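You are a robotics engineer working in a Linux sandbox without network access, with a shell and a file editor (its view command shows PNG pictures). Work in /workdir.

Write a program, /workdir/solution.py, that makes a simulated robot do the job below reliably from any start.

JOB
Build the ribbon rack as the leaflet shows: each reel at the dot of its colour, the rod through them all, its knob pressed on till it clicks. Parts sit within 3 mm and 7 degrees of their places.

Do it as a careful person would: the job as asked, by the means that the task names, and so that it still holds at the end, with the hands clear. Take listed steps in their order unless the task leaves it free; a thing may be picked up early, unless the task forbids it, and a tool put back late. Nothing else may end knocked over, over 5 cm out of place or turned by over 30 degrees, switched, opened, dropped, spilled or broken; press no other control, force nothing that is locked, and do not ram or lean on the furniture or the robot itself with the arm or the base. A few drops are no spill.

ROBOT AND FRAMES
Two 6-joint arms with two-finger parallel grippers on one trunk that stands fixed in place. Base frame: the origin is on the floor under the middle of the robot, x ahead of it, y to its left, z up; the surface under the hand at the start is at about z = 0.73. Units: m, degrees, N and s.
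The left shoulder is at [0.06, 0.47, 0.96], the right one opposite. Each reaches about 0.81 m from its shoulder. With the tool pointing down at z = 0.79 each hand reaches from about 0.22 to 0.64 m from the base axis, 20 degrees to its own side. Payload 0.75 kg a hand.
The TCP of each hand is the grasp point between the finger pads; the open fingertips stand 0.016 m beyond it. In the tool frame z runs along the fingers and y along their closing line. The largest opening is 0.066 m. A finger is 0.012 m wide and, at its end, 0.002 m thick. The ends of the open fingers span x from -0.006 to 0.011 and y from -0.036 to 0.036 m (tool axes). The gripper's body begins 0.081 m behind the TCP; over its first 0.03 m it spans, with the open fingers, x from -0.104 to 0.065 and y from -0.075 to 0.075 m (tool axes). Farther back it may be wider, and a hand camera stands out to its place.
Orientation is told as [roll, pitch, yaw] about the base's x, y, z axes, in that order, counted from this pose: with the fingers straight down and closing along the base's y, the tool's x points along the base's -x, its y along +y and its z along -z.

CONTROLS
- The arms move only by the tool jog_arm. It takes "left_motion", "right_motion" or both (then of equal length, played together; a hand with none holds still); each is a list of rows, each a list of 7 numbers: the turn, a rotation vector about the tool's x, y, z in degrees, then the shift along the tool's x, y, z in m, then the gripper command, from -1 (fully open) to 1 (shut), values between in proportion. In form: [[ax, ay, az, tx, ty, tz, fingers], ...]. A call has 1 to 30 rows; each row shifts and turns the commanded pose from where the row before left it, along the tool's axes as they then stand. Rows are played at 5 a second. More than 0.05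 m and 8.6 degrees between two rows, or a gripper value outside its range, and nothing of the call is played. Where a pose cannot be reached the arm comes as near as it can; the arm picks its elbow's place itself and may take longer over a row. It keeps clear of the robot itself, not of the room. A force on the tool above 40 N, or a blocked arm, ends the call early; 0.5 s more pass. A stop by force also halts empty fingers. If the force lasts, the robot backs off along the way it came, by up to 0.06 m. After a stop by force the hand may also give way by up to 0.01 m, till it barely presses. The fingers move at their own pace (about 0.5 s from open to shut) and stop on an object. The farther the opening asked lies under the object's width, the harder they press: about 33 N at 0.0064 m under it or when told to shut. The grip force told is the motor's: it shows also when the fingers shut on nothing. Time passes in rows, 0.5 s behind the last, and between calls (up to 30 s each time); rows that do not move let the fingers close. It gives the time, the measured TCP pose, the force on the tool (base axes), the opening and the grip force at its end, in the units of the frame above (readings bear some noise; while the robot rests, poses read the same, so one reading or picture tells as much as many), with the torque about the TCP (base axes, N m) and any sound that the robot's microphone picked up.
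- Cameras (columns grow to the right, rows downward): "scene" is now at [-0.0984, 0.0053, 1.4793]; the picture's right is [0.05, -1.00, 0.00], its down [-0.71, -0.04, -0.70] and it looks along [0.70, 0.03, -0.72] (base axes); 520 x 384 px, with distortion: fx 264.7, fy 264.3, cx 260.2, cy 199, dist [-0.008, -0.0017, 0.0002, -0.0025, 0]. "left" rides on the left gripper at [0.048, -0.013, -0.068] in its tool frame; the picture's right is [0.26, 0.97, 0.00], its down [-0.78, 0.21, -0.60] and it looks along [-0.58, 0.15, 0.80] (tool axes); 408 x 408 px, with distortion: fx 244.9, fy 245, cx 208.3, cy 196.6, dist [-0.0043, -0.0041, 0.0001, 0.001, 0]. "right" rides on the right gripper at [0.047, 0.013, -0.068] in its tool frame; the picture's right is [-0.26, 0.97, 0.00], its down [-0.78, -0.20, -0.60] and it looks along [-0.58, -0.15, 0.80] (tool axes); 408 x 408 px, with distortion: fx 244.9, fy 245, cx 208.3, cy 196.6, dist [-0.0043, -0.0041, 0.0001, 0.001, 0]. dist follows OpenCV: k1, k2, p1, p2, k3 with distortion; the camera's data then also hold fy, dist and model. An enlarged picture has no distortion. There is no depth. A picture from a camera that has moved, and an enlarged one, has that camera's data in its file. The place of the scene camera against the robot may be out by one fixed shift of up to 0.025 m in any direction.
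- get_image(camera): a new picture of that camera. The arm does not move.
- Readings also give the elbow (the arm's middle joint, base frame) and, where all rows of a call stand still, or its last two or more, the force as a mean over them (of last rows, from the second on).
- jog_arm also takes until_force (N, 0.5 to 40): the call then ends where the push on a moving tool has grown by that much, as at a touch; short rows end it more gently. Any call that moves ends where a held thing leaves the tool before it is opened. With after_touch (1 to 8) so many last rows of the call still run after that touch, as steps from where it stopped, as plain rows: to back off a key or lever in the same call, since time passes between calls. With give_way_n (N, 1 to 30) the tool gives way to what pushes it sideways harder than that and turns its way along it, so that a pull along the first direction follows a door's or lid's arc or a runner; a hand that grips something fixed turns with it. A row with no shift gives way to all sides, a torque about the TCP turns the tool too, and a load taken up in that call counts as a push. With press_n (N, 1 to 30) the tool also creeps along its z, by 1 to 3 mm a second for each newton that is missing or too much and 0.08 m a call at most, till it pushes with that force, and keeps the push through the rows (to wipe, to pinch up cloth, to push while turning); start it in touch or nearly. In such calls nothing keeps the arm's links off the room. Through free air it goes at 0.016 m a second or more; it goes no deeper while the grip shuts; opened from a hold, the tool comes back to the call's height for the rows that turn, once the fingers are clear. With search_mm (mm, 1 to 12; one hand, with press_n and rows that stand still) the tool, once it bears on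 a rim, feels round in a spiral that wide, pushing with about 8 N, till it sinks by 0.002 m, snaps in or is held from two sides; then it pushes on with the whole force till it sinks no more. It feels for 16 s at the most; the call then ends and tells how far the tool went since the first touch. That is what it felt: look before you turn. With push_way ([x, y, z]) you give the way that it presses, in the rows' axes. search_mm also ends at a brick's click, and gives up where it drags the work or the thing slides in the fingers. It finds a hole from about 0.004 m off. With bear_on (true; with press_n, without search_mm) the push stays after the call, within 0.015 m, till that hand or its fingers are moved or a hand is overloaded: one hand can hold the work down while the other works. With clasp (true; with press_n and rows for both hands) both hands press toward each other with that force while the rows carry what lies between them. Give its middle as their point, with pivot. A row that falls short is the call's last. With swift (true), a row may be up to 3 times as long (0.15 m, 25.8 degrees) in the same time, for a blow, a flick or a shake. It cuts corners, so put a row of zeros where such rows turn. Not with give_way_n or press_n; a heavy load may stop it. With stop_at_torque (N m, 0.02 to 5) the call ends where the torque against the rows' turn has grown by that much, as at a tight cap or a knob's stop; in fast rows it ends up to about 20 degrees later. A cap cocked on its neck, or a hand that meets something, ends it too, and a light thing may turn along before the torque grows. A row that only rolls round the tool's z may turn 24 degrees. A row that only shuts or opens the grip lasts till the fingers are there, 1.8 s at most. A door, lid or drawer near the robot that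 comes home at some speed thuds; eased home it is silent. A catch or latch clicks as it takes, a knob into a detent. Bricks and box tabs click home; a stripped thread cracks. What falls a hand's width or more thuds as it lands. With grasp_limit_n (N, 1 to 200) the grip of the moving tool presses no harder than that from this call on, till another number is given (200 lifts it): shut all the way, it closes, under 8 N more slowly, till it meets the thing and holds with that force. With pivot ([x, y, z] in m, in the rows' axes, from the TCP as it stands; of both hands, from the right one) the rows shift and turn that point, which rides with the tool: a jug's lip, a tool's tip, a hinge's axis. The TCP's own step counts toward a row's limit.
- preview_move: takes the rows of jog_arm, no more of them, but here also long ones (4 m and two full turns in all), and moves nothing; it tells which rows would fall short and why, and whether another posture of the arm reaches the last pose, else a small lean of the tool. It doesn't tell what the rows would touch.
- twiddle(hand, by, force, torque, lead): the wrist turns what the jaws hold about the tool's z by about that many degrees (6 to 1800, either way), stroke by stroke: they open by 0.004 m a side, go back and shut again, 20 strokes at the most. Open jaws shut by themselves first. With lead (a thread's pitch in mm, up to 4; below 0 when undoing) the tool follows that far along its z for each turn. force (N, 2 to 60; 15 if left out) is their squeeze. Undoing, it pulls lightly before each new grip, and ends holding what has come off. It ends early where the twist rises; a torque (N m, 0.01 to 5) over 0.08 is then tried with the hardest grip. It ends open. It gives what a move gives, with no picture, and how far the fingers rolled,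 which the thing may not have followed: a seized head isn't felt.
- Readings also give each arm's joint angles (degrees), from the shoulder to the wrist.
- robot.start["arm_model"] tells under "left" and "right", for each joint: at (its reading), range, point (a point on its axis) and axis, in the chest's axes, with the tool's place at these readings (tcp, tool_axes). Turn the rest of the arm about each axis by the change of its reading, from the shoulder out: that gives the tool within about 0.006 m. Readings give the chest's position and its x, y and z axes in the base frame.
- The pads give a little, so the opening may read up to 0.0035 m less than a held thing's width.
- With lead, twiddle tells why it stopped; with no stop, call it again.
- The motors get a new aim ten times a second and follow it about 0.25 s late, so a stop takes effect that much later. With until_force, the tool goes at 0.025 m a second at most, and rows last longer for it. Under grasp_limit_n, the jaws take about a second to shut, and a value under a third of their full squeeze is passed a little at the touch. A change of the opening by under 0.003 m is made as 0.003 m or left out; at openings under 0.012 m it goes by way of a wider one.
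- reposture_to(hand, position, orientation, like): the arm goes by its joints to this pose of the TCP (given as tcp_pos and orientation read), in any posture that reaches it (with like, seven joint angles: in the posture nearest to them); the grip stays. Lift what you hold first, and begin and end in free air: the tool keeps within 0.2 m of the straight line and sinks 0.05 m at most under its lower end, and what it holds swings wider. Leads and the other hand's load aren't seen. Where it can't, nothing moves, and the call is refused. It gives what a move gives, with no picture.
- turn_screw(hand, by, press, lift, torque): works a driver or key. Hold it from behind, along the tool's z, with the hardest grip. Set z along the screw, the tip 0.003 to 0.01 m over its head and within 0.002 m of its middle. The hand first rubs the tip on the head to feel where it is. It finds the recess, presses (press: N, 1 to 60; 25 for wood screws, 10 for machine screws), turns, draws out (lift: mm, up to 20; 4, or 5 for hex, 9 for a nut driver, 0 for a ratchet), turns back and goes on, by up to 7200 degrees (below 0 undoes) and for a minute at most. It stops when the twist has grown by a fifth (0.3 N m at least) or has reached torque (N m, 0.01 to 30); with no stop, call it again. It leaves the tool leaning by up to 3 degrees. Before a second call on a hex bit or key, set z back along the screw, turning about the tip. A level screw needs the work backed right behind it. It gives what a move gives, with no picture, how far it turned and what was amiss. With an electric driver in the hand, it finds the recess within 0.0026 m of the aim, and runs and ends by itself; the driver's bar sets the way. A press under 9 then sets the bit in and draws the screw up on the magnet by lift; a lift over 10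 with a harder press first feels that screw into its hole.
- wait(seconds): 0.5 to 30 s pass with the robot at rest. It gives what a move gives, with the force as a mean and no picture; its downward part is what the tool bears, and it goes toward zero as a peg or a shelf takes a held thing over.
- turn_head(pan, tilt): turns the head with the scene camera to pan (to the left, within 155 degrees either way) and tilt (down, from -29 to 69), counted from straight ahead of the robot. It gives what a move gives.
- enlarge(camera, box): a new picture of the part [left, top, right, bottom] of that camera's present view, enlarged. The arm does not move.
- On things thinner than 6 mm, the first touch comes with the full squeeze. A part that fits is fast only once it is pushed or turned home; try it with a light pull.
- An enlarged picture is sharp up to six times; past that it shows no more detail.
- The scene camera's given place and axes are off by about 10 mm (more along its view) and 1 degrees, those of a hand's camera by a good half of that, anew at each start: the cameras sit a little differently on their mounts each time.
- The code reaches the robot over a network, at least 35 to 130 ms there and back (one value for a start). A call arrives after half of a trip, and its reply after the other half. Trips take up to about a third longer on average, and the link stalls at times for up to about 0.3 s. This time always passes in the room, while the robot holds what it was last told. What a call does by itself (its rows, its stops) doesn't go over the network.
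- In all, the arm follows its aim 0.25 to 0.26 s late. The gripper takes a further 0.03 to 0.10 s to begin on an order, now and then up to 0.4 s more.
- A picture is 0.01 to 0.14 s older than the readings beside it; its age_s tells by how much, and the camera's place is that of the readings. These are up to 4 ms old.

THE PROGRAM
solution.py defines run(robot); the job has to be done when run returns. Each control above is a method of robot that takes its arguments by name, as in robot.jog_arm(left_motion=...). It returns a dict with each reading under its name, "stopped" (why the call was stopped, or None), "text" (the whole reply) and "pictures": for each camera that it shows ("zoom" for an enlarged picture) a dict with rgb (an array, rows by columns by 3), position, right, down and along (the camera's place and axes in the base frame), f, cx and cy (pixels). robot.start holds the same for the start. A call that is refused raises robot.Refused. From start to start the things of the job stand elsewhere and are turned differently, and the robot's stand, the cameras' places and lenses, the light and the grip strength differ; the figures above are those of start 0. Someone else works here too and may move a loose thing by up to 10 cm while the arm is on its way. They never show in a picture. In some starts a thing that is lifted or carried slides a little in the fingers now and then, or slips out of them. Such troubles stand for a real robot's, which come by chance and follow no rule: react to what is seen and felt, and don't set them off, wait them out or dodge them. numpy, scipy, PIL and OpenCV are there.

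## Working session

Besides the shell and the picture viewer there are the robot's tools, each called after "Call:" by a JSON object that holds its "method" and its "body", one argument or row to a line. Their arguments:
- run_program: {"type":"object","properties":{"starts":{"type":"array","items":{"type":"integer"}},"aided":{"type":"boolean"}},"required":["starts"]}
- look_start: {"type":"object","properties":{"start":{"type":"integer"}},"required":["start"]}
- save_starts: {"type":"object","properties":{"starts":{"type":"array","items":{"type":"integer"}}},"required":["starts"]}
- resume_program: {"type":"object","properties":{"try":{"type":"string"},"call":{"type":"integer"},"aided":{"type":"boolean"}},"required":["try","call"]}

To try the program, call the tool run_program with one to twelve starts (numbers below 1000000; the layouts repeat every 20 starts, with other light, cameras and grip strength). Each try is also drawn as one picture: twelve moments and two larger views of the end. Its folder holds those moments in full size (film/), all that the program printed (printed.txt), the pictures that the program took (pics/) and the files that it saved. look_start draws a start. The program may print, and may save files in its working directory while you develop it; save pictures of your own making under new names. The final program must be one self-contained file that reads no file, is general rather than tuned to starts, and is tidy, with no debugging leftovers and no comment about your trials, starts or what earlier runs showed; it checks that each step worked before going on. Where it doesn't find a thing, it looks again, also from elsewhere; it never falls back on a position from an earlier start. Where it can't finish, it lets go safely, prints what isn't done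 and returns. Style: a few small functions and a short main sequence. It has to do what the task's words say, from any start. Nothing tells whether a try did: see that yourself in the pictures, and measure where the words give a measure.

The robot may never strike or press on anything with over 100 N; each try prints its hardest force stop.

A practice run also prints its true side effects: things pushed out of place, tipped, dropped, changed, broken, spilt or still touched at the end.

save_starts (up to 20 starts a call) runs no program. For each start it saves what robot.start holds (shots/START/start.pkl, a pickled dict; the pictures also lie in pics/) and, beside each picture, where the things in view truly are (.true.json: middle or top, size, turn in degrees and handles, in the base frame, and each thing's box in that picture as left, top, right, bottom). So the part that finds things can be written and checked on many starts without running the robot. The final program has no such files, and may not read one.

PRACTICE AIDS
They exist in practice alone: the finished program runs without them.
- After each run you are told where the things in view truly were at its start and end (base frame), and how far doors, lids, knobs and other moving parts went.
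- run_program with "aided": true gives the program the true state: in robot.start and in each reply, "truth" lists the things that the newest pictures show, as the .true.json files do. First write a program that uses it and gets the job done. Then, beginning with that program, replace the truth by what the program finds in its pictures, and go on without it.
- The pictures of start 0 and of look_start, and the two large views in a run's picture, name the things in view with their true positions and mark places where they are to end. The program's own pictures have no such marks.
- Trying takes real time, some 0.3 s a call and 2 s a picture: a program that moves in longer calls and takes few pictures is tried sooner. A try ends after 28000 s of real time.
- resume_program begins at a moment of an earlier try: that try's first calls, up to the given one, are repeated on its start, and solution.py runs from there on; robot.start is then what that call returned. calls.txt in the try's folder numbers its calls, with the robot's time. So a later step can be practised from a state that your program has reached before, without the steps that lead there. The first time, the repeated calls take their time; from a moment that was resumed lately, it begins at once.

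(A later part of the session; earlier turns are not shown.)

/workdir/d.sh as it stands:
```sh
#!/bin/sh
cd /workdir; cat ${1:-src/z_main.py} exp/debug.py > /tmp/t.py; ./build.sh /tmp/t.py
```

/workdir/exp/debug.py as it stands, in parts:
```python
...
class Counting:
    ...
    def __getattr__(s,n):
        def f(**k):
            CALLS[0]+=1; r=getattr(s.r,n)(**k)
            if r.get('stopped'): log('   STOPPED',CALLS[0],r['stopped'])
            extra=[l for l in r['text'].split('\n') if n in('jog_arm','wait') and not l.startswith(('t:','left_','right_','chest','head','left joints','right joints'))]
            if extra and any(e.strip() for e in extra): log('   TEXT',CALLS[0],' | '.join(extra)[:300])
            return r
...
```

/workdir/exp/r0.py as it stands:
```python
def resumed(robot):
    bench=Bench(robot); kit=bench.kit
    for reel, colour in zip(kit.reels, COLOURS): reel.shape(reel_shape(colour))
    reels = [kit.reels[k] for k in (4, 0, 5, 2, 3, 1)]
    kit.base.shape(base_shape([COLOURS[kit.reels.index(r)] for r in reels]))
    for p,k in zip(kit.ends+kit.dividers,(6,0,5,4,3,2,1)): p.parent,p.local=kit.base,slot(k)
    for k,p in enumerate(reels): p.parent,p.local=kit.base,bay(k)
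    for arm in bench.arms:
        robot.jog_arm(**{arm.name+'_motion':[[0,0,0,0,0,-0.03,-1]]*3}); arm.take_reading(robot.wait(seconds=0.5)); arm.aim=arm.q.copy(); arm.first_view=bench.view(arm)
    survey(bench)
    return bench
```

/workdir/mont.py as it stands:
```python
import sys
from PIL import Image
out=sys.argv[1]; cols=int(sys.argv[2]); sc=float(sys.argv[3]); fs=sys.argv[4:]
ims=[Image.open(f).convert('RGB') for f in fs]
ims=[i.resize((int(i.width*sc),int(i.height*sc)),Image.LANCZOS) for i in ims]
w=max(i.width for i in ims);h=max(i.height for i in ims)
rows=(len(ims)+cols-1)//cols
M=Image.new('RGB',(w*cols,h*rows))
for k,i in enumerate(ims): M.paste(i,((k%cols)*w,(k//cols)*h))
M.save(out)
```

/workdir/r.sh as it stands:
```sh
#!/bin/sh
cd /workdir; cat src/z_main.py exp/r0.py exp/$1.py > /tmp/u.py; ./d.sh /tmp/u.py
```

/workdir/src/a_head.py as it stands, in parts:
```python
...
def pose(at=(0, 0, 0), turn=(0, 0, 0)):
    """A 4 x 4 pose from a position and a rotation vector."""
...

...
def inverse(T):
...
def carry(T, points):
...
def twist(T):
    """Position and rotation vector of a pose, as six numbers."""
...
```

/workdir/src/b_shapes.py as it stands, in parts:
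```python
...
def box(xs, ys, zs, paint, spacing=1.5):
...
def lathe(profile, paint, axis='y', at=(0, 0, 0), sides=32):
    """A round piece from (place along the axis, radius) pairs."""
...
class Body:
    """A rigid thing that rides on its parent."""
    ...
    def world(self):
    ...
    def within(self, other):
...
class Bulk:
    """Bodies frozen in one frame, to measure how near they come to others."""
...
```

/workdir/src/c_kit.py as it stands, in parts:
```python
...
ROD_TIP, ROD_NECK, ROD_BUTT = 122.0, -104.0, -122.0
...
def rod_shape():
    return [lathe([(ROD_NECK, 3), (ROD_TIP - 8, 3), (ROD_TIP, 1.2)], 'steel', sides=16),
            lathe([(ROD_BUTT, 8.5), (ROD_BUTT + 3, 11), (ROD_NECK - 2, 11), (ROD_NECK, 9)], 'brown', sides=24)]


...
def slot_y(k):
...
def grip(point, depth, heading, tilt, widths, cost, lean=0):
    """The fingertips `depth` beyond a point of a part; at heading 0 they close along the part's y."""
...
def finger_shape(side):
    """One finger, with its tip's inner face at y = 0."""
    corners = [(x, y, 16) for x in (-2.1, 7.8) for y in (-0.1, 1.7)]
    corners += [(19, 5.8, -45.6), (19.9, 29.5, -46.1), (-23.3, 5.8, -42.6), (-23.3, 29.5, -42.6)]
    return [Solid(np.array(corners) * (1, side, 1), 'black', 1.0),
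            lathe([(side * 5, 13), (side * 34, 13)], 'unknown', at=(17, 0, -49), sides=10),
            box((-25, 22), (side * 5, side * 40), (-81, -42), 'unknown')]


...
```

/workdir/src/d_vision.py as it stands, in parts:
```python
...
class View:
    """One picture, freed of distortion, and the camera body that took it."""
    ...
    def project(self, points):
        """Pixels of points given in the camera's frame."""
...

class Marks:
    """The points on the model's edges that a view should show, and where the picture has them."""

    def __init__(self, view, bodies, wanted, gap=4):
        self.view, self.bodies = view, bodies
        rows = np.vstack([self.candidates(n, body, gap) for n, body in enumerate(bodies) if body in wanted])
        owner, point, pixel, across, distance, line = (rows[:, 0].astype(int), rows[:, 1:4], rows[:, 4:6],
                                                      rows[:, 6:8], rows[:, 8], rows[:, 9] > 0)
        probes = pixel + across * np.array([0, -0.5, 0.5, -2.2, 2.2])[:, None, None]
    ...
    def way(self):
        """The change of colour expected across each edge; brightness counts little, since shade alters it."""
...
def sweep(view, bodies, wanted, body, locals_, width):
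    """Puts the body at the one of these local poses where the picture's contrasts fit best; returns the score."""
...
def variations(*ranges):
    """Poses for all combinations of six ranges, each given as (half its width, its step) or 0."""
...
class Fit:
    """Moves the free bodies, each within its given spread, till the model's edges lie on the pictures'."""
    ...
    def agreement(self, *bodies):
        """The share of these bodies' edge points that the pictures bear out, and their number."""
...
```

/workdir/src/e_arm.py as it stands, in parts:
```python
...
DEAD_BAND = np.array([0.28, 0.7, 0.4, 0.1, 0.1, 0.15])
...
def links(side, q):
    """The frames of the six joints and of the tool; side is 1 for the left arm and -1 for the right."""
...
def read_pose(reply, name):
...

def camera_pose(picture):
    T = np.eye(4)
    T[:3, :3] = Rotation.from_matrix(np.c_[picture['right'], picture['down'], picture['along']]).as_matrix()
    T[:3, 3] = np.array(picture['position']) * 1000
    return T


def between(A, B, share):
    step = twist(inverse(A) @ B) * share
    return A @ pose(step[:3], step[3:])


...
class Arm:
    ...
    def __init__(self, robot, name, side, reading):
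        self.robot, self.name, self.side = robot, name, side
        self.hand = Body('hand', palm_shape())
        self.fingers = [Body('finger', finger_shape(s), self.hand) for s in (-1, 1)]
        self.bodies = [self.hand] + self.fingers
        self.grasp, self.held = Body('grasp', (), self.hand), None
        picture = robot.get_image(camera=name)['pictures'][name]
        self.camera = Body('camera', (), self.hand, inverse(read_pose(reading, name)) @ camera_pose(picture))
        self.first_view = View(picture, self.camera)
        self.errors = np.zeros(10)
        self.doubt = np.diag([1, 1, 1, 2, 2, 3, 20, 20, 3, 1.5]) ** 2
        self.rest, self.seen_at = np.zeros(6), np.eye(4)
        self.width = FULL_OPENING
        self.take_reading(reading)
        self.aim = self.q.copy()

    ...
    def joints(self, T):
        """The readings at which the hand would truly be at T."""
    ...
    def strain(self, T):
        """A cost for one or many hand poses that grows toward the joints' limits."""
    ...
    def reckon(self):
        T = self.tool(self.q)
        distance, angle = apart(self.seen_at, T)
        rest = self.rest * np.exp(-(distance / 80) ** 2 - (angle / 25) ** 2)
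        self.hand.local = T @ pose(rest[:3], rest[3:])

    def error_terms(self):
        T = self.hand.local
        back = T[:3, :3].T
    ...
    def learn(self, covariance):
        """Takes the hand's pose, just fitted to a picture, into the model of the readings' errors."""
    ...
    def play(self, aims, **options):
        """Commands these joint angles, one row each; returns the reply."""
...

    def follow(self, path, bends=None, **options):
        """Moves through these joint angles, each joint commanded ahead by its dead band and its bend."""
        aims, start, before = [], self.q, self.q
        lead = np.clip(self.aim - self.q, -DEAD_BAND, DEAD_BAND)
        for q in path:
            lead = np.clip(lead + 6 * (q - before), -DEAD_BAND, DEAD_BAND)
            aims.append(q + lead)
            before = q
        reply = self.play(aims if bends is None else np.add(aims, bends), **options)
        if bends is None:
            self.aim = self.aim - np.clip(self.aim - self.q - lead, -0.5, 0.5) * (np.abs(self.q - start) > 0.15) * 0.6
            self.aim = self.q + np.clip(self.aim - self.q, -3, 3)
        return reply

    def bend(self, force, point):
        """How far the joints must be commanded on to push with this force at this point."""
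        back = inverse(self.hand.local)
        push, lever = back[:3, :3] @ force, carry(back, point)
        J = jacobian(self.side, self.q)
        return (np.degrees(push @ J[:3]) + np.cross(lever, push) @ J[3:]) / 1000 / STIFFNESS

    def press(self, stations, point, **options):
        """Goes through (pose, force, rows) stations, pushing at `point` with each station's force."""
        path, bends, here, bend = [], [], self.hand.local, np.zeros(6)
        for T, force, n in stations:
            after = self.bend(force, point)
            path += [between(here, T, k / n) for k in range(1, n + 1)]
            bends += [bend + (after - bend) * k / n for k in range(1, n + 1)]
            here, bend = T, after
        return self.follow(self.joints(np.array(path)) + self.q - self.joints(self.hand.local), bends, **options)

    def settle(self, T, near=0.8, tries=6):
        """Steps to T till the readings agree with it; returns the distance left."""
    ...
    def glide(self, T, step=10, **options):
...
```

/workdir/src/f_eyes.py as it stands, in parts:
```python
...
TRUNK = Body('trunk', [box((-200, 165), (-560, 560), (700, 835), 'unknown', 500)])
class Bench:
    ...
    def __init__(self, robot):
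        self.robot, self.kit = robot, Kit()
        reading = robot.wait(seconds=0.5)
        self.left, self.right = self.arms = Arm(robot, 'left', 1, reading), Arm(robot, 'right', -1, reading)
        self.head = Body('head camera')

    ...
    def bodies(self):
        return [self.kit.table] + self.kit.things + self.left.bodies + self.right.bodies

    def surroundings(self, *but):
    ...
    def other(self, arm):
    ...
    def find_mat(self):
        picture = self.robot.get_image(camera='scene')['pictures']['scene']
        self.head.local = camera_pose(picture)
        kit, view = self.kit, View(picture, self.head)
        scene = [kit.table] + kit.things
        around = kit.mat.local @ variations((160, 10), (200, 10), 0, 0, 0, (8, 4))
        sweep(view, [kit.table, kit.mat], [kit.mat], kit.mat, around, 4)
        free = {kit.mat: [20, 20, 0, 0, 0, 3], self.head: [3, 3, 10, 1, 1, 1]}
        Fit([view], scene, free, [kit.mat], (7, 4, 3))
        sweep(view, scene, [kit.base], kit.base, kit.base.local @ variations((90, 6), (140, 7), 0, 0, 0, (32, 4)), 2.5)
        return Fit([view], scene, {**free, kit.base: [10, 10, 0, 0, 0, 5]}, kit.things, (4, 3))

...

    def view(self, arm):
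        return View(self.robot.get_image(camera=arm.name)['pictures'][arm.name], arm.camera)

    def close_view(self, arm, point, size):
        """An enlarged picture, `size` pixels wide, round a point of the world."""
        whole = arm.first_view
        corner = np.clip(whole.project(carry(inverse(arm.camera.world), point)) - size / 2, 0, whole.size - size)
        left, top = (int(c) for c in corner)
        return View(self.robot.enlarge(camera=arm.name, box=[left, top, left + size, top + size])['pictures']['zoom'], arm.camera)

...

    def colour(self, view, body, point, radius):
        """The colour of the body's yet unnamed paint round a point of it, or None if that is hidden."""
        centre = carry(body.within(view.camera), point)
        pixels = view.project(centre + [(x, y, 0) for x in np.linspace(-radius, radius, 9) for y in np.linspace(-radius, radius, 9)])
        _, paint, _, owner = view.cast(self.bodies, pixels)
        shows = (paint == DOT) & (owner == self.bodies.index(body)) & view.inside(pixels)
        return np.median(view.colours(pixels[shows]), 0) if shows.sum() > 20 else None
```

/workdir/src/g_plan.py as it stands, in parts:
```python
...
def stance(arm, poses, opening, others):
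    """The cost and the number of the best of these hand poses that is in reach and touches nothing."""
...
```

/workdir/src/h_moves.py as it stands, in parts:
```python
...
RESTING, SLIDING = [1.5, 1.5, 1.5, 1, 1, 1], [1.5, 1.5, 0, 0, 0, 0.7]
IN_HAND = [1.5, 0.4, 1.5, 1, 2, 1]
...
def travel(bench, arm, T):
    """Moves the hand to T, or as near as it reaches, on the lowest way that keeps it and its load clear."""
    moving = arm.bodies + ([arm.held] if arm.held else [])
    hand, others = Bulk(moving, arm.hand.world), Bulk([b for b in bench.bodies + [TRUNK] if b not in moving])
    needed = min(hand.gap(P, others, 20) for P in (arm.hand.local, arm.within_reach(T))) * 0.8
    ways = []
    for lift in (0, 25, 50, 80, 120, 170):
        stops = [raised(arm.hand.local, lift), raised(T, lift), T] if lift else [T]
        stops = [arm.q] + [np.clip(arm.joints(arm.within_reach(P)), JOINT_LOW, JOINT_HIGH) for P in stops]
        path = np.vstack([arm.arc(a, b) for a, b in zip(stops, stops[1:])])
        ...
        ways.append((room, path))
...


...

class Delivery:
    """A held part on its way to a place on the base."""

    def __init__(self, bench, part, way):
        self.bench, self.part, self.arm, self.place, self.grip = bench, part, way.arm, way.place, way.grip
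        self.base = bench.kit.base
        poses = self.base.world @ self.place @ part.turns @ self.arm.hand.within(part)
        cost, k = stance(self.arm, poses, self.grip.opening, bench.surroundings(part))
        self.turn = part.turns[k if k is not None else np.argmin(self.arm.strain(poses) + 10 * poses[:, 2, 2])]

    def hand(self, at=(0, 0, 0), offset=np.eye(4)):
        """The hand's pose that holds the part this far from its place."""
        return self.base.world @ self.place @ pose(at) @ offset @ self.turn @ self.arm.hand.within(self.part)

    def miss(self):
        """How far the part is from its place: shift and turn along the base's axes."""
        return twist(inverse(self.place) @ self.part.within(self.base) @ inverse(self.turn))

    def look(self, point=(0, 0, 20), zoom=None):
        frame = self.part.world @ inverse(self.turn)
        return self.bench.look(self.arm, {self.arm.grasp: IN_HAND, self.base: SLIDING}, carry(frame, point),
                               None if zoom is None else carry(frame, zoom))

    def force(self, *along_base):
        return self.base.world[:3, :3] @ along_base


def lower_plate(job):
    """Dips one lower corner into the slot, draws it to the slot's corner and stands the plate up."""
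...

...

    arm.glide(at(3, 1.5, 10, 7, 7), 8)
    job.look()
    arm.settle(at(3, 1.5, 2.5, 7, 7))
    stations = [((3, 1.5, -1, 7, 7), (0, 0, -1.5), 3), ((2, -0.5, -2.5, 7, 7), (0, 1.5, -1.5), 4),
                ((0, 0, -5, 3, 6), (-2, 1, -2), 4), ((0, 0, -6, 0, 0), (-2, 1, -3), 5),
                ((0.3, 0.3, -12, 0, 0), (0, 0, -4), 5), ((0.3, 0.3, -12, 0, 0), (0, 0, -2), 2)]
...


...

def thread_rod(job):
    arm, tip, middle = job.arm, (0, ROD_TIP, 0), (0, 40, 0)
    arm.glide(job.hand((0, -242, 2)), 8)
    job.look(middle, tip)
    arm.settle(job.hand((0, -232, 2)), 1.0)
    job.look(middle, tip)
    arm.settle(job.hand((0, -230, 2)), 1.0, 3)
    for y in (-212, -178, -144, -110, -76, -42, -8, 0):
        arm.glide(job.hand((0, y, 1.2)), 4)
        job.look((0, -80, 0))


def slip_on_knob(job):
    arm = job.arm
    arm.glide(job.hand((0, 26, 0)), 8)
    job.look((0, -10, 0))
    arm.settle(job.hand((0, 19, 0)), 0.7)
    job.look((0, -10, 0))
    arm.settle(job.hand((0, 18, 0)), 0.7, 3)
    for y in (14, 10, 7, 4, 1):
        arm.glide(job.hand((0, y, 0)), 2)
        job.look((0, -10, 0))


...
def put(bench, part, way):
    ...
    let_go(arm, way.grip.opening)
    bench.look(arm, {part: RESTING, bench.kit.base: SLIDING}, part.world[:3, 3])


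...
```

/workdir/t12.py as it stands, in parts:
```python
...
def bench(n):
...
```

Call:
{"method": "resume_program", "body": {
  "try": "018_start2",
  "call": 552
}}

```text
start 2: the program ran to its end; ended at 922 s after 168 calls; force stops 0; side effects: none; picture: runs/019_start2/film.png
truly, at the start (base frame, m): ribbon rack base middle [0.479, -0.001, 0.759], turned -89.0 degrees; rack end middle [0.359, -0.253, 0.766], turned -89.0 degrees; rack end middle [0.361, -0.343, 0.766], turned -89.0 degrees; rack divider middle [0.523, -0.2, 0.766], turned -89.0 degrees; rack divider middle [0.524, -0.248, 0.766], turned -89.0 degrees; rack divider middle [0.525, -0.296, 0.766], turned -89.0 degrees; rack divider middle [0.526, -0.344, 0.766], turned -89.0 degrees; rack divider middle [0.527, -0.392, 0.766], turned -89.0 degrees; ribbon reel middle [0.377, 0.302, 0.767], turned 1.0 degrees; ribbon reel middle [0.504, 0.23, 0.767], turned 1.0 degrees; ribbon reel middle [0.376, 0.377, 0.767], turned 1.0 degrees; ribbon reel middle [0.501, 0.38, 0.767], turned 1.0 degrees; ribbon reel middle [0.379, 0.227, 0.767], turned 1.0 degrees; ribbon reel middle [0.502, 0.305, 0.767], turned 1.0 degrees; reel rod middle [0.373, -0.004, 0.755], turned -179.0 degrees; guide rail middle [0.326, -0.004, 0.75], turned -89.0 degrees
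truly, at the end (base frame, m): ribbon rack base middle [0.481, 0.092, 0.759], turned -87.0 degrees; rack end middle [0.476, 0.194, 0.786], turned -87.0 degrees; rack end middle [0.486, -0.01, 0.786], turned -88.0 degrees; rack divider middle [0.479, 0.127, 0.786], turned -87.0 degrees; rack divider middle [0.481, 0.093, 0.786], turned -87.0 degrees; rack divider middle [0.484, 0.059, 0.786], turned -87.0 degrees; rack divider middle [0.485, 0.025, 0.786], turned -87.0 degrees; ribbon reel middle [0.477, 0.175, 0.799], turned -177.0 degrees; ribbon reel middle [0.479, 0.144, 0.799], turned 3.0 degrees; ribbon reel middle [0.481, 0.111, 0.799], turned -177.0 degrees; ribbon reel middle [0.482, 0.077, 0.799], turned 3.0 degrees; ribbon reel middle [0.485, 0.044, 0.799], turned 3.0 degrees; ribbon reel middle [0.486, 0.009, 0.799], turned 3.0 degrees; reel rod middle [0.446, -0.013, 0.788], turned -157.0 degrees; guide rail middle [0.326, -0.003, 0.75], turned -89.0 degrees; guide rail middle [0.282, -0.004, 0.75], turned -89.0 degrees
```

```bash
cd /workdir && cut -c1-190 runs/019_start2/log.txt | head -32; cd runs/019_start2; python3 ../../mont.py ../../pics/m1.png 1 0.8 s012*.jpg s014*.jpg s016*.jpg
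```

```text
  s001 c12 survey l 0.89 | hand 12.2/6.0
  s002 c14 survey l 0.92 | hand 1.6/0.6
  s003 c16 survey l 0.90 | hand 4.0/0.5
  s004 c18 survey r 0.91 | hand 13.4/2.5
  s005 c20 survey r 0.91 | hand 1.8/0.4
  s006 c22 survey r 0.75 | hand 1.5/0.4
plan c22 650s rod cost 1.3 right tilt 25 at [  -0.0 -116.3    9.3] -> y -1
  s007 c24 stand_by l 0.87 | hand 0.6/0.3 | base 0.8/0.1 (0.98 159)
  s008 c26 take r 0.76 | hand 1.9/0.4 | rod 0.4/0.5 (0.94 98) | base 0.4/0.1 (0.91 168)
  s009 c28 take r 0.77 | hand 0.4/0.2 | rod 0.4/0.1 (0.85 81) | base 0.2/0.1 (0.91 124)
  s010 c34 take r 0.78 | hand 0.4/0.1 | rod 1.0/0.1 (0.76 50) | base 0.3/0.1 (0.97 62)
take c34 661s True open 20.5 grip err [-0.5  0.5 -0.1  0.0  0.1 -0.1]
  s011 c39 put r 0.81 | hand 1.0/0.3 | grasp 0.3/0.8 (0.73 78) | base 1.1/0.2 (0.97 73) miss [  -0.1 -261.7   18.7    1.9    0.5   -0.4]
  s012 c43 thread_rod r 0.77 | hand 0.7/0.2 | grasp 0.1/0.2 (0.66 101) | base 0.9/0.2 (0.98 185) miss [  -0.7 -238.6    2.5    0.4   -0.4    0.5]
  s013 c52 thread_rod r 0.78 | hand 0.5/0.1 | grasp 0.0/0.1 (0.65 106) | base 0.2/0.1 (1.00 202) miss [   0.6 -232.0    1.3   -0.0   -0.0    0.1]
  s014 c57 thread_rod r 0.77 | hand 0.3/0.1 | grasp 0.1/0.3 (0.83 77) | base 0.5/0.1 (0.98 124) miss [   3.4 -220.1    1.8    0.1   -0.4   -0.2]
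  s015 c60 thread_rod r 0.58 | hand 0.3/0.1 | grasp 0.3/0.5 (0.69 85) | base 2.4/0.8 (0.47 136) miss [   3.6 -195.8   -0.7   -0.5   -0.1   -2.0]
  s016 c63 thread_rod r 0.49 | hand 0.0/0.0 | grasp 0.6/1.5 (0.65 82) | base 2.3/0.4 (0.00 159) miss [  10.3 -160.0   -0.7    0.6    0.1   -1.3]
  s017 c66 thread_rod r 0.44 | hand 0.0/0.0 | grasp 0.4/1.3 (0.63 84) | base 1.2/0.5 (0.05 174) miss [   7.4 -122.6    1.2    0.7   -0.0   -0.7]
  s018 c69 thread_rod r 0.43 | hand 0.0/0.0 | grasp 0.3/0.8 (0.60 81) | base 2.1/0.1 (0.00 164) miss [  9.7 -89.8  -0.9  -0.1   0.1  -1.8]
  s019 c72 thread_rod r 0.35 | hand 0.0/0.0 | grasp 0.4/1.1 (0.53 83) | base 1.9/0.1 (0.01 179) miss [ 21.4 -80.2  -9.7  -2.8  -0.1  -1.6]
   STOPPED 73 stopped in row 16 (right hand): the arm was blocked; the commanded pose is now the measured one
   TEXT 73 stops so far: 1 | stopped in row 16 (right hand): the arm was blocked; the commanded pose is now the measured one
  s020 c75 thread_rod r 0.38 | hand 0.0/0.0 | grasp 2.3/0.5 (0.19 236) | base 1.7/0.4 (0.06 188) miss [ 42.6 -76.3 -12.4  -3.8  -1.0  -3.9]
   STOPPED 76 stopped in row 22 (right hand): the arm was blocked; the commanded pose is now the measured one
   TEXT 76 stops so far: 2 | stopped in row 22 (right hand): the arm was blocked; the commanded pose is now the measured one
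  s021 c78 thread_rod r 0.33 | hand 0.0/0.0 | grasp 1.8/1.1 (0.23 227) | base 0.6/0.3 (0.01 214) miss [ 44.0 -72.8 -15.3  -4.3  -0.7  -4.2]
  s022 c80 put r 0.31 | hand 0.0/0.0 | grasp 0.2/0.2 (0.20 223) | base 2.3/0.6 (0.03 233) miss [ 41.5 -71.6 -15.2  -4.3  -0.7  -4.7]
   TEXT 81 stops so far: 2
   TEXT 82 stops so far: 2
   TEXT 83 stops so far: 2
  s023 c85 put r 0.55 | hand 0.6/0.2 | grasp 1.3/2.3 (0.69 95) | base 0.7/0.1 (0.00 86) miss [  -4.2 -262.4   13.6   -0.8    0.2    1.3]
```

View /workdir/pics/m1.png

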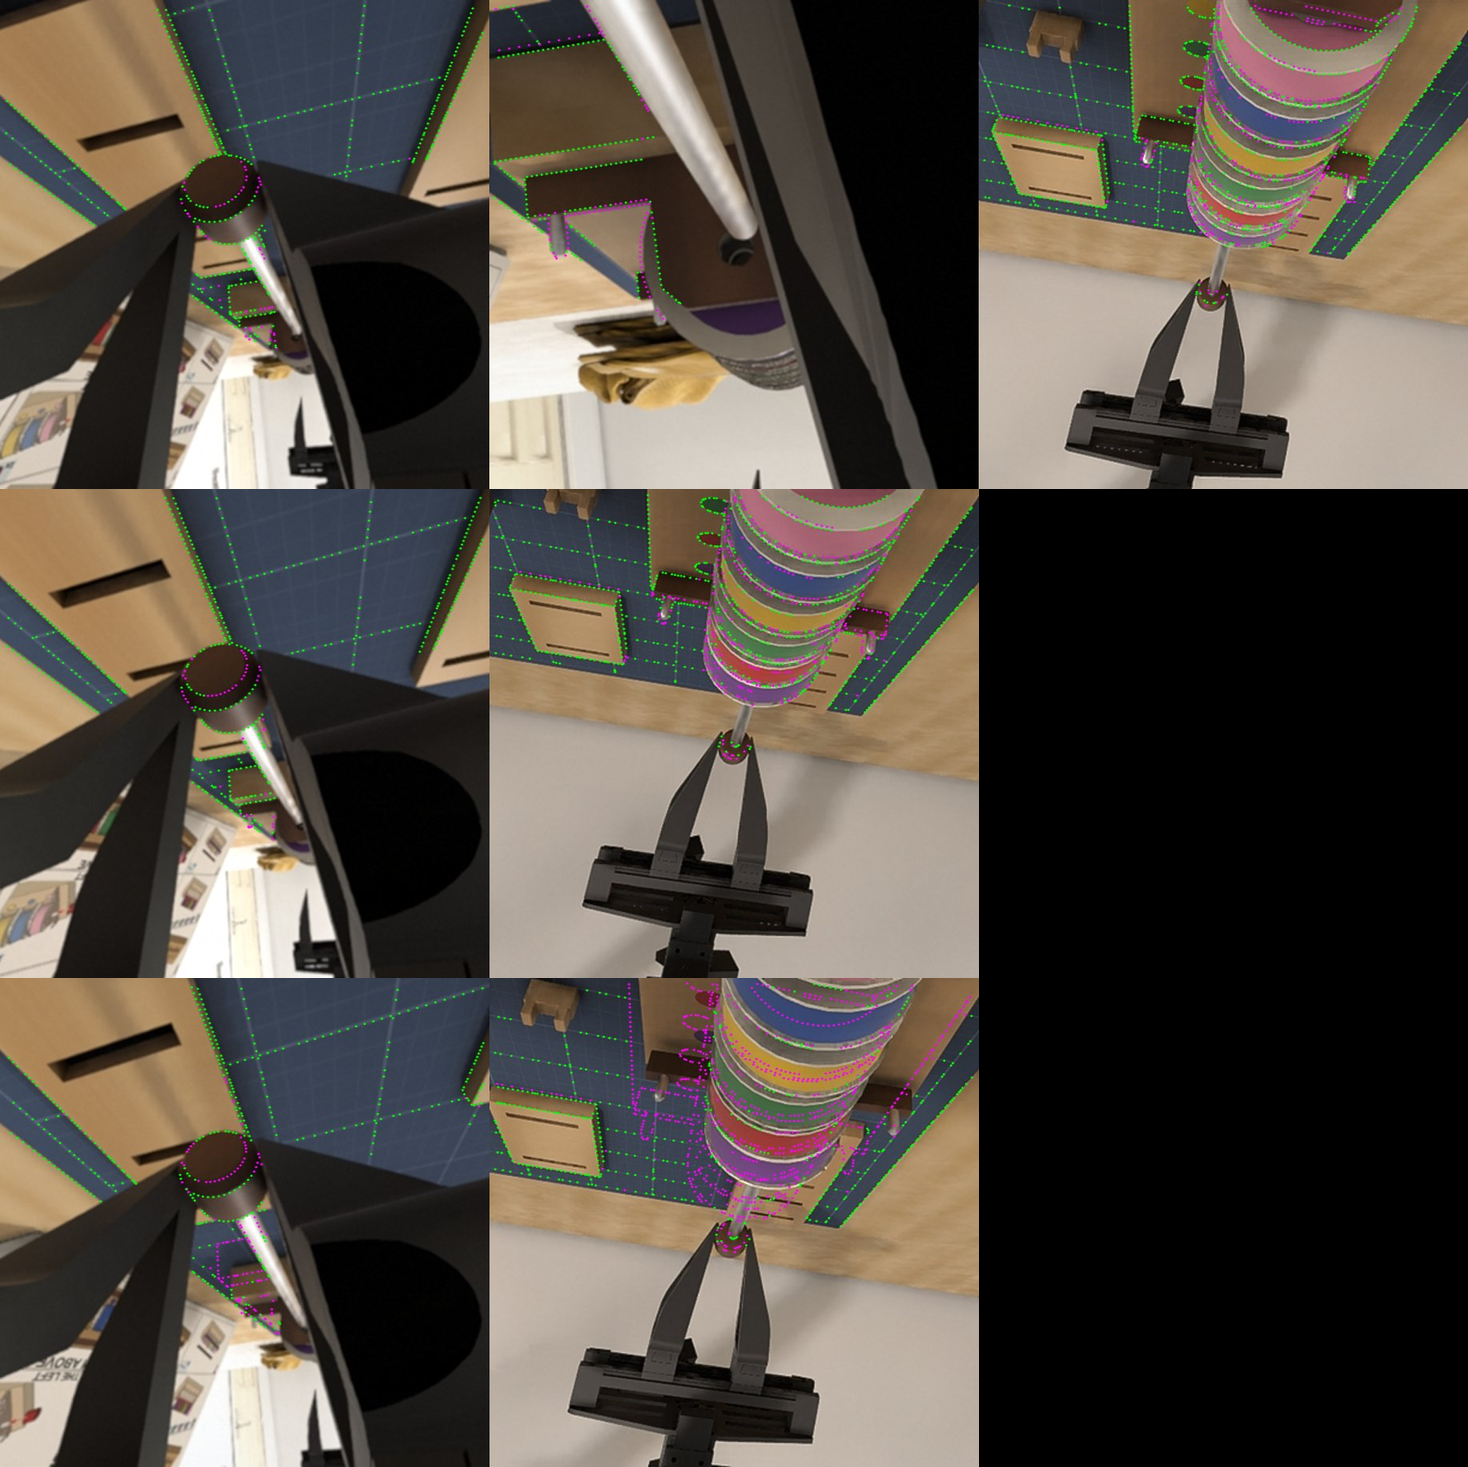

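```bash
cd /workdir/runs/019_start2; ls pics | head -50 | tr '\n' ' '; python3 - <<'E'
import cv2,numpy as np,glob
a=cv2.imread(glob.glob('s013*')[0]); b=cv2.imread(glob.glob('s014*')[0]); c=cv2.imread(glob.glob('s015*')[0])
x=a[:,612:1224]; y=cv2.resize(b[300:504,280:484],None,fx=3,fy=3,interpolation=cv2.INTER_CUBIC); z=cv2.resize(c[300:504,280:484],None,fx=3,fy=3,interpolation=cv2.INTER_CUBIC)
m=np.hstack([x,y,z]); m=(255*(m/255.)**0.7).astype(np.uint8)
cv2.imwrite('../../pics/m1.png',m)
E
```

```text
602_zoom.json 602_zoom.png 604_left.json 604_left.png 605_right.json 605_right.png 608_left.json 608_left.png 611_right.json 611_right.png 612_scene.json 612_scene.png 614_left.json 614_left.png 616_left.json 616_left.png 618_left.json 618_left.png 620_right.json 620_right.png 622_right.json 622_right.png 624_right.json 624_right.png 626_left.json 626_left.png 628_right.json 628_right.png 630_right.json 630_right.png 637_right.json 637_right.png 641_right.json 641_right.png 642_zoom.json 642_zoom.png 644_right.json 644_right.png 645_zoom.json 645_zoom.png 646_zoom.json 646_zoom.png 653_right.json 653_right.png 654_zoom.json 654_zoom.png 655_zoom.json 655_zoom.png 659_right.json 659_right.png 
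```

View /workdir/pics/m1.png

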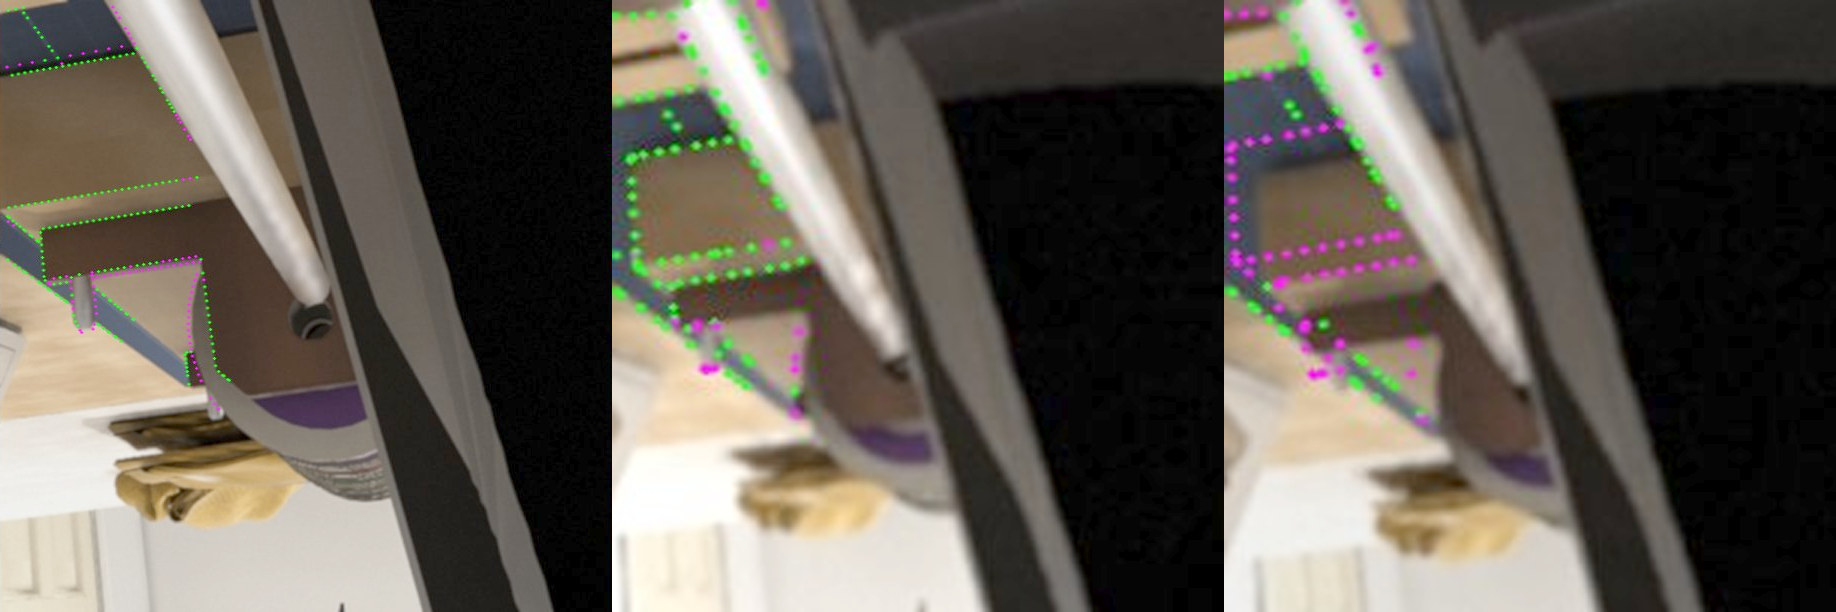

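```bash
cd /workdir; python3 - <<'E'
import cv2,numpy as np
a=cv2.imread('pics/o_rodtip.png'); print(a.shape); b=cv2.imread('pics/x_rodtip.png'); print(b.shape)
k=cv2.imread('pics/x_knob1.png');k2=cv2.imread('pics/x_knob2.png')
f=lambda im,x,y,r:cv2.resize(im[max(0,y-r):y+r,max(0,x-r):x+r],(480,480),interpolation=cv2.INTER_CUBIC)
cv2.imwrite('pics/m1.png',np.hstack([f(b,450,288,50),f(k,435,210,70),cv2.resize(k2,(480,480))]))
E
```

```text
(816, 816, 3)
(816, 816, 3)
```

View /workdir/pics/m1.png

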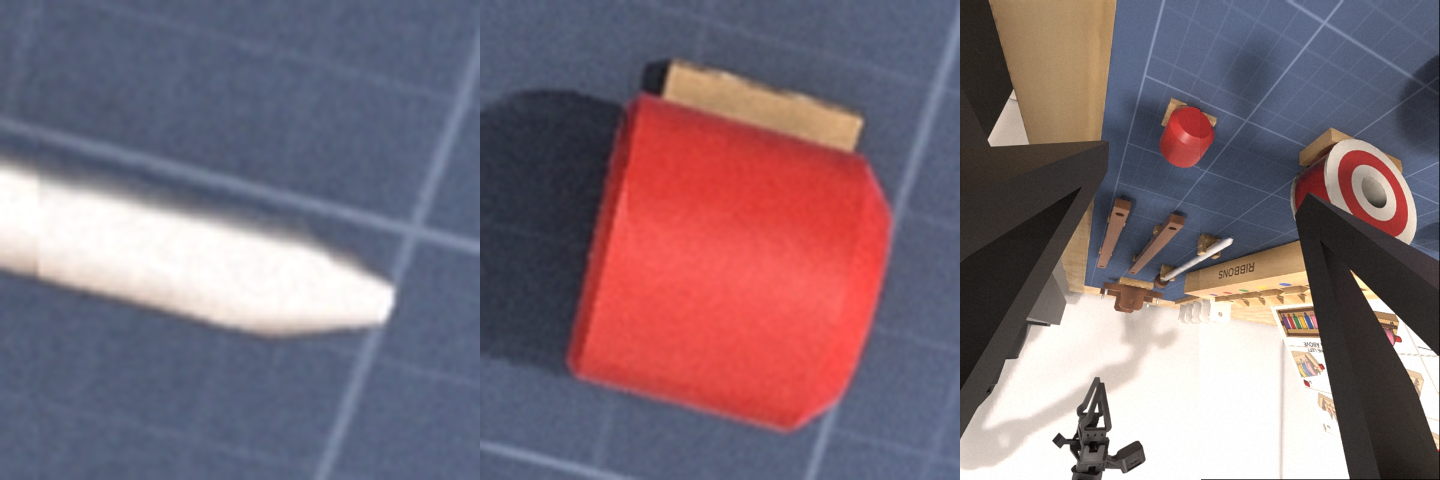

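```bash
cd /workdir && python3 - <<'E'
p='src/c_kit.py'; s=open(p).read()
s=s.replace("lathe([(side * 5, 13), (side * 34, 13)]","lathe([(side * 7, 13), (side * 34, 13)]").replace("box((-25, 22), (side * 5, side * 40)","box((-25, 22), (side * 7, side * 40)")
s=s.replace("(ROD_TIP - 8, 3), (ROD_TIP, 1.2)","(ROD_TIP - 6, 3), (ROD_TIP, 1.1)")
open(p,'w').write(s)
p='src/d_vision.py'; s=open(p).read()
s=s.replace('''class Marks:''','''class Camera(Body):
    """One of the robot's cameras; `carrier` is the pose that the readings give for what it rides on."""

    def __init__(self, robot, name, parent=None, carrier=np.eye(4)):
        picture = robot.get_image(camera=name)['pictures'][name]
        axes = Rotation.from_matrix(np.c_[picture['right'], picture['down'], picture['along']])
        given = pose(np.array(picture['position']) * 1000, axes.as_rotvec(degrees=True))
        super().__init__(name, (), parent, inverse(carrier) @ given)
        self.robot, self.first = robot, View(picture, self)

    def view(self):
        return View(self.robot.get_image(camera=self.name)['pictures'][self.name], self)

    def close_view(self, point, width):
        """An enlarged picture of about this width round a point of the world."""
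        point = carry(inverse(self.world), point)
        size = int(np.clip(width * self.first.f / np.linalg.norm(point), 70, 380))
        left, top = (int(c) for c in np.clip(self.first.project(point) - size / 2, 0, self.first.size - size))
        reply = self.robot.enlarge(camera=self.name, box=[left, top, left + size, top + size])
        return View(reply['pictures']['zoom'], self)


class Marks:''')
open(p,'w').write(s)
p='src/e_arm.py'; s=open(p).read()
a=s.index("def camera_pose"); b=s.index("def between")
s=s[:a]+s[b:]
a=s.index("        picture = robot.get_image"); b=s.index("        self.errors = np.zeros(10)")
s=s[:a]+'''        self.camera = Camera(robot, name, self.hand, read_pose(reading, name))
        self.limbs = [Body('limb', [box((-35, reach), (-35, 35), (-30, 330), 'unknown', 30)]) for reach in (95, 40)]
'''+s[b:]
s=s.replace('''        self.hand.local = T @ pose(rest[:3], rest[3:])
''','''        self.hand.local = T @ pose(rest[:3], rest[3:])
        for limb, frame in zip(self.limbs, links(self.side, self.q + self.errors[:6])[1:3]):
            limb.local = self.stand @ frame
''')
a=s.index("    def follow(self"); b=s.index("    def bend(self")
s=s[:a]+'''    def lead(self, path):
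        """The path with each joint commanded ahead by its dead band."""
        aims, lead = [], self.aim - self.q
        for before, q in zip([self.q, *path], path):
            lead = np.clip(np.clip(lead, -DEAD_BAND, DEAD_BAND) + 6 * (q - before), -DEAD_BAND, DEAD_BAND)
            aims.append(q + lead)
        return np.array(aims)

    def follow(self, path, **options):
        """Moves through these joint angles in free air, and learns from where the joints come to rest."""
        start, aims = self.q, self.lead(path)
        reply = self.play(aims, **options)
        if not reply['stopped']:
            self.aim = self.aim - np.clip(path[-1] - self.q, -0.5, 0.5) * (np.abs(self.q - start) > 0.15) * 0.6
            self.aim = self.q + np.clip(self.aim - self.q, -3, 3)
        return reply

'''+s[b:]
s=s.replace("        return self.follow(self.joints(np.array(path)) + self.q - self.joints(self.hand.local), bends, **options)",
"        return self.play(self.lead(self.joints(np.array(path)) + self.q - self.joints(self.hand.local)) + bends, **options)")
open(p,'w').write(s)
p='src/f_eyes.py'; s=open(p).read()
s=s.replace("self.head = Body('head camera')","self.head = Camera(robot, 'scene')")
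s=s.replace('''        picture = self.robot.get_image(camera='scene')['pictures']['scene']
        self.head.local = camera_pose(picture)
        kit, view = self.kit, View(picture, self.head)
''','''        kit, view = self.kit, self.head.view()
''')
s=s.replace("+ self.left.bodies + self.right.bodies","+ [body for arm in self.arms for body in arm.bodies + arm.limbs]")
a=s.index("    def view(self, arm)"); b=s.index("    def colour(")
s=s[:a]+'''    def look(self, arm, free=None, closely=()):
        """Fits the hand and the free things to a new picture and to close views, given as (camera, point)."""
        view, spread, things = arm.camera.view(), arm.spread(), self.kit.things
        if spread[3:].max() > 1.5:
            turns = arm.camera.local @ variations(0, 0, 0, (10, 1), (10, 1), (6, 2)) @ inverse(arm.camera.local)
            sweep(view, self.bodies, things, arm.hand, arm.hand.local @ turns, 5)
        Fit([view], self.bodies, {arm.hand: spread}, things, (12, 7))
        self.views = [view] + [camera.close_view(point, 140) for camera, point in closely]
        carriers = {camera.parent or camera: [0.5, 0.5, 0.5, 0.1, 0.1, 0.1] for camera, _ in closely}
        free = {arm.hand: None, **carriers, **(free or {}), arm.hand: np.minimum(spread, 2)}
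        fit = Fit(self.views, self.bodies, free, things, (7, 4, 3))
        if fit.agreement()[0] > 0.5:
            arm.learn(fit.covariance[:6, :6])
        else:
            arm.reckon()
        return fit

'''+s[b:]
open(p,'w').write(s)
p='src/h_moves.py'; s=open(p).read()
s=s.replace("Bulk([b for b in bench.bodies + [TRUNK] if b not in moving])","Bulk([b for b in bench.bodies + [TRUNK] if b not in moving + arm.limbs])")
a=s.index("class Delivery:"); b=s.index("def lower_plate")
s=s[:a]+'''class Delivery:
    """A held part on its way to a place on the base, or on the rod."""

    def __init__(self, bench, part, way):
        self.bench, self.part, self.arm, self.place, self.grip = bench, part, way.arm, way.place, way.grip
        self.base = bench.kit.base
        self.free = {self.arm.grasp: IN_HAND, self.base: SLIDING}
        poses = self.base.world @ self.place @ part.turns @ self.arm.hand.within(part)
        cost, k = stance(self.arm, poses, self.grip.opening, bench.surroundings(part))
        part.local = part.local @ inverse(part.turns[k if k is not None else np.argmin(self.arm.strain(poses) + 10 * poses[:, 2, 2])])

    def hand(self, at=(0, 0, 0), offset=np.eye(4)):
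        """The hand's pose that holds the part this far from its place."""
        return self.base.world @ self.place @ pose(at) @ offset @ self.arm.hand.within(self.part)

    def miss(self):
        """How far the part is from its place: shift and turn along the base's axes."""
        return twist(inverse(self.place) @ self.part.within(self.base))

    def look(self, point=(0, 0, 20), overhead=False):
        cameras = [self.bench.other(self.arm).camera] + [self.bench.head] * overhead
        return self.bench.look(self.arm, self.free, [(camera, carry(self.part.world, point)) for camera in cameras])

    def force(self, *along_base):
        return self.base.world[:3, :3] @ along_base


'''+s[b:]
a=s.index("def thread_rod"); b=s.index("def slip_on_knob")
s=s[:a]+'''def thread_rod(job):
    """Leads the tip through one plate after the other, and tries again a little aside where it meets one."""
    arm = job.arm
    for k in range(7):
        touch = slot_y(k) - 3 - ROD_TIP - job.place[1, 3]
        for x, z in ((0, 0), (0, 0), (0, 2), (0, -2), (2, 0), (-2, 0)):
            if k == 0 or job.miss()[1] > touch - 8:
                arm.glide(job.hand((x, touch - 10, z + 2)), 5)
                job.look((0, 70 - 17 * k, 0), True)
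                arm.settle(job.hand((x, touch - 4, z + 2)), 1.0, 3)
                job.look((0, 70 - 17 * k, 0), True)
            arm.glide(job.hand((x, touch + 9, z + 1.5)), 3)
            job.look((0, 70 - 17 * k, 0), True)
            if job.miss()[1] > touch + 5:
                break
        else:
            return
    arm.glide(job.hand((0, 0.5, 1)), 3)


'''+s[b:]
s=s.replace("bench.look(arm, {part: RESTING, bench.kit.base: SLIDING}, part.world[:3, 3])","bench.look(arm, {part: RESTING, bench.kit.base: SLIDING}, [(bench.other(arm).camera, part.world[:3, 3])])")
s=s.replace("        job.look()\n        lower(job)\n        job.look()\n","        job.look(overhead=True)\n        lower(job)\n        job.look()\n")
open(p,'w').write(s)
p='src/z_main.py'; s=open(p).read()
s=s.replace("arm.first_view","arm.camera.first")
open(p,'w').write(s)
p='exp/r0.py'; s=open(p).read()
s=s.replace("arm.first_view=bench.view(arm)","arm.camera.first=arm.camera.view()")
open(p,'w').write(s)
p='exp/debug.py'; s=open(p).read()
s=s.replace("'chest','head',","'chest','head','stops so far',")
open(p,'w').write(s)
E
./r.sh r1
```

```text
(no output)
```

Call:
{"method": "resume_program", "body": {
  "try": "018_start2",
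  "call": 552
}}

```text
start 2: the program ran to its end; ended at 954 s after 273 calls; force stops 0; side effects: none; picture: runs/020_start2/film.png
truly, at the start (base frame, m): ribbon rack base middle [0.479, -0.001, 0.759], turned -89.0 degrees; rack end middle [0.359, -0.253, 0.766], turned -89.0 degrees; rack end middle [0.361, -0.343, 0.766], turned -89.0 degrees; rack divider middle [0.523, -0.2, 0.766], turned -89.0 degrees; rack divider middle [0.524, -0.248, 0.766], turned -89.0 degrees; rack divider middle [0.525, -0.296, 0.766], turned -89.0 degrees; rack divider middle [0.526, -0.344, 0.766], turned -89.0 degrees; rack divider middle [0.527, -0.392, 0.766], turned -89.0 degrees; ribbon reel middle [0.377, 0.302, 0.767], turned 1.0 degrees; ribbon reel middle [0.504, 0.23, 0.767], turned 1.0 degrees; ribbon reel middle [0.376, 0.377, 0.767], turned 1.0 degrees; ribbon reel middle [0.501, 0.38, 0.767], turned 1.0 degrees; ribbon reel middle [0.379, 0.227, 0.767], turned 1.0 degrees; ribbon reel middle [0.502, 0.305, 0.767], turned 1.0 degrees; reel rod middle [0.373, -0.004, 0.755], turned -179.0 degrees; guide rail middle [0.326, -0.004, 0.75], turned -89.0 degrees
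truly, at the end (base frame, m): ribbon rack base middle [0.478, 0.0, 0.759], turned -89.0 degrees; rack end middle [0.476, 0.101, 0.786], turned -89.0 degrees; rack end middle [0.48, -0.103, 0.786], turned -89.0 degrees; rack divider middle [0.476, 0.068, 0.786], turned -89.0 degrees; rack divider middle [0.477, 0.033, 0.786], turned -89.0 degrees; rack divider middle [0.478, 0.0, 0.786], turned -89.0 degrees; rack divider middle [0.478, -0.034, 0.786], turned -89.0 degrees; rack divider middle [0.479, -0.068, 0.786], turned -89.0 degrees; ribbon reel middle [0.477, 0.083, 0.799], turned -179.0 degrees; ribbon reel middle [0.478, 0.052, 0.799], turned 1.0 degrees; ribbon reel middle [0.479, 0.016, 0.799], turned -179.0 degrees; ribbon reel middle [0.478, -0.019, 0.799], turned 1.0 degrees; ribbon reel middle [0.479, -0.052, 0.799], turned 1.0 degrees; ribbon reel middle [0.479, -0.083, 0.799], turned 1.0 degrees; reel rod middle [0.477, -0.003, 0.798], turned -179.0 degrees; guide rail middle [0.326, -0.004, 0.75], turned -89.0 degrees
```

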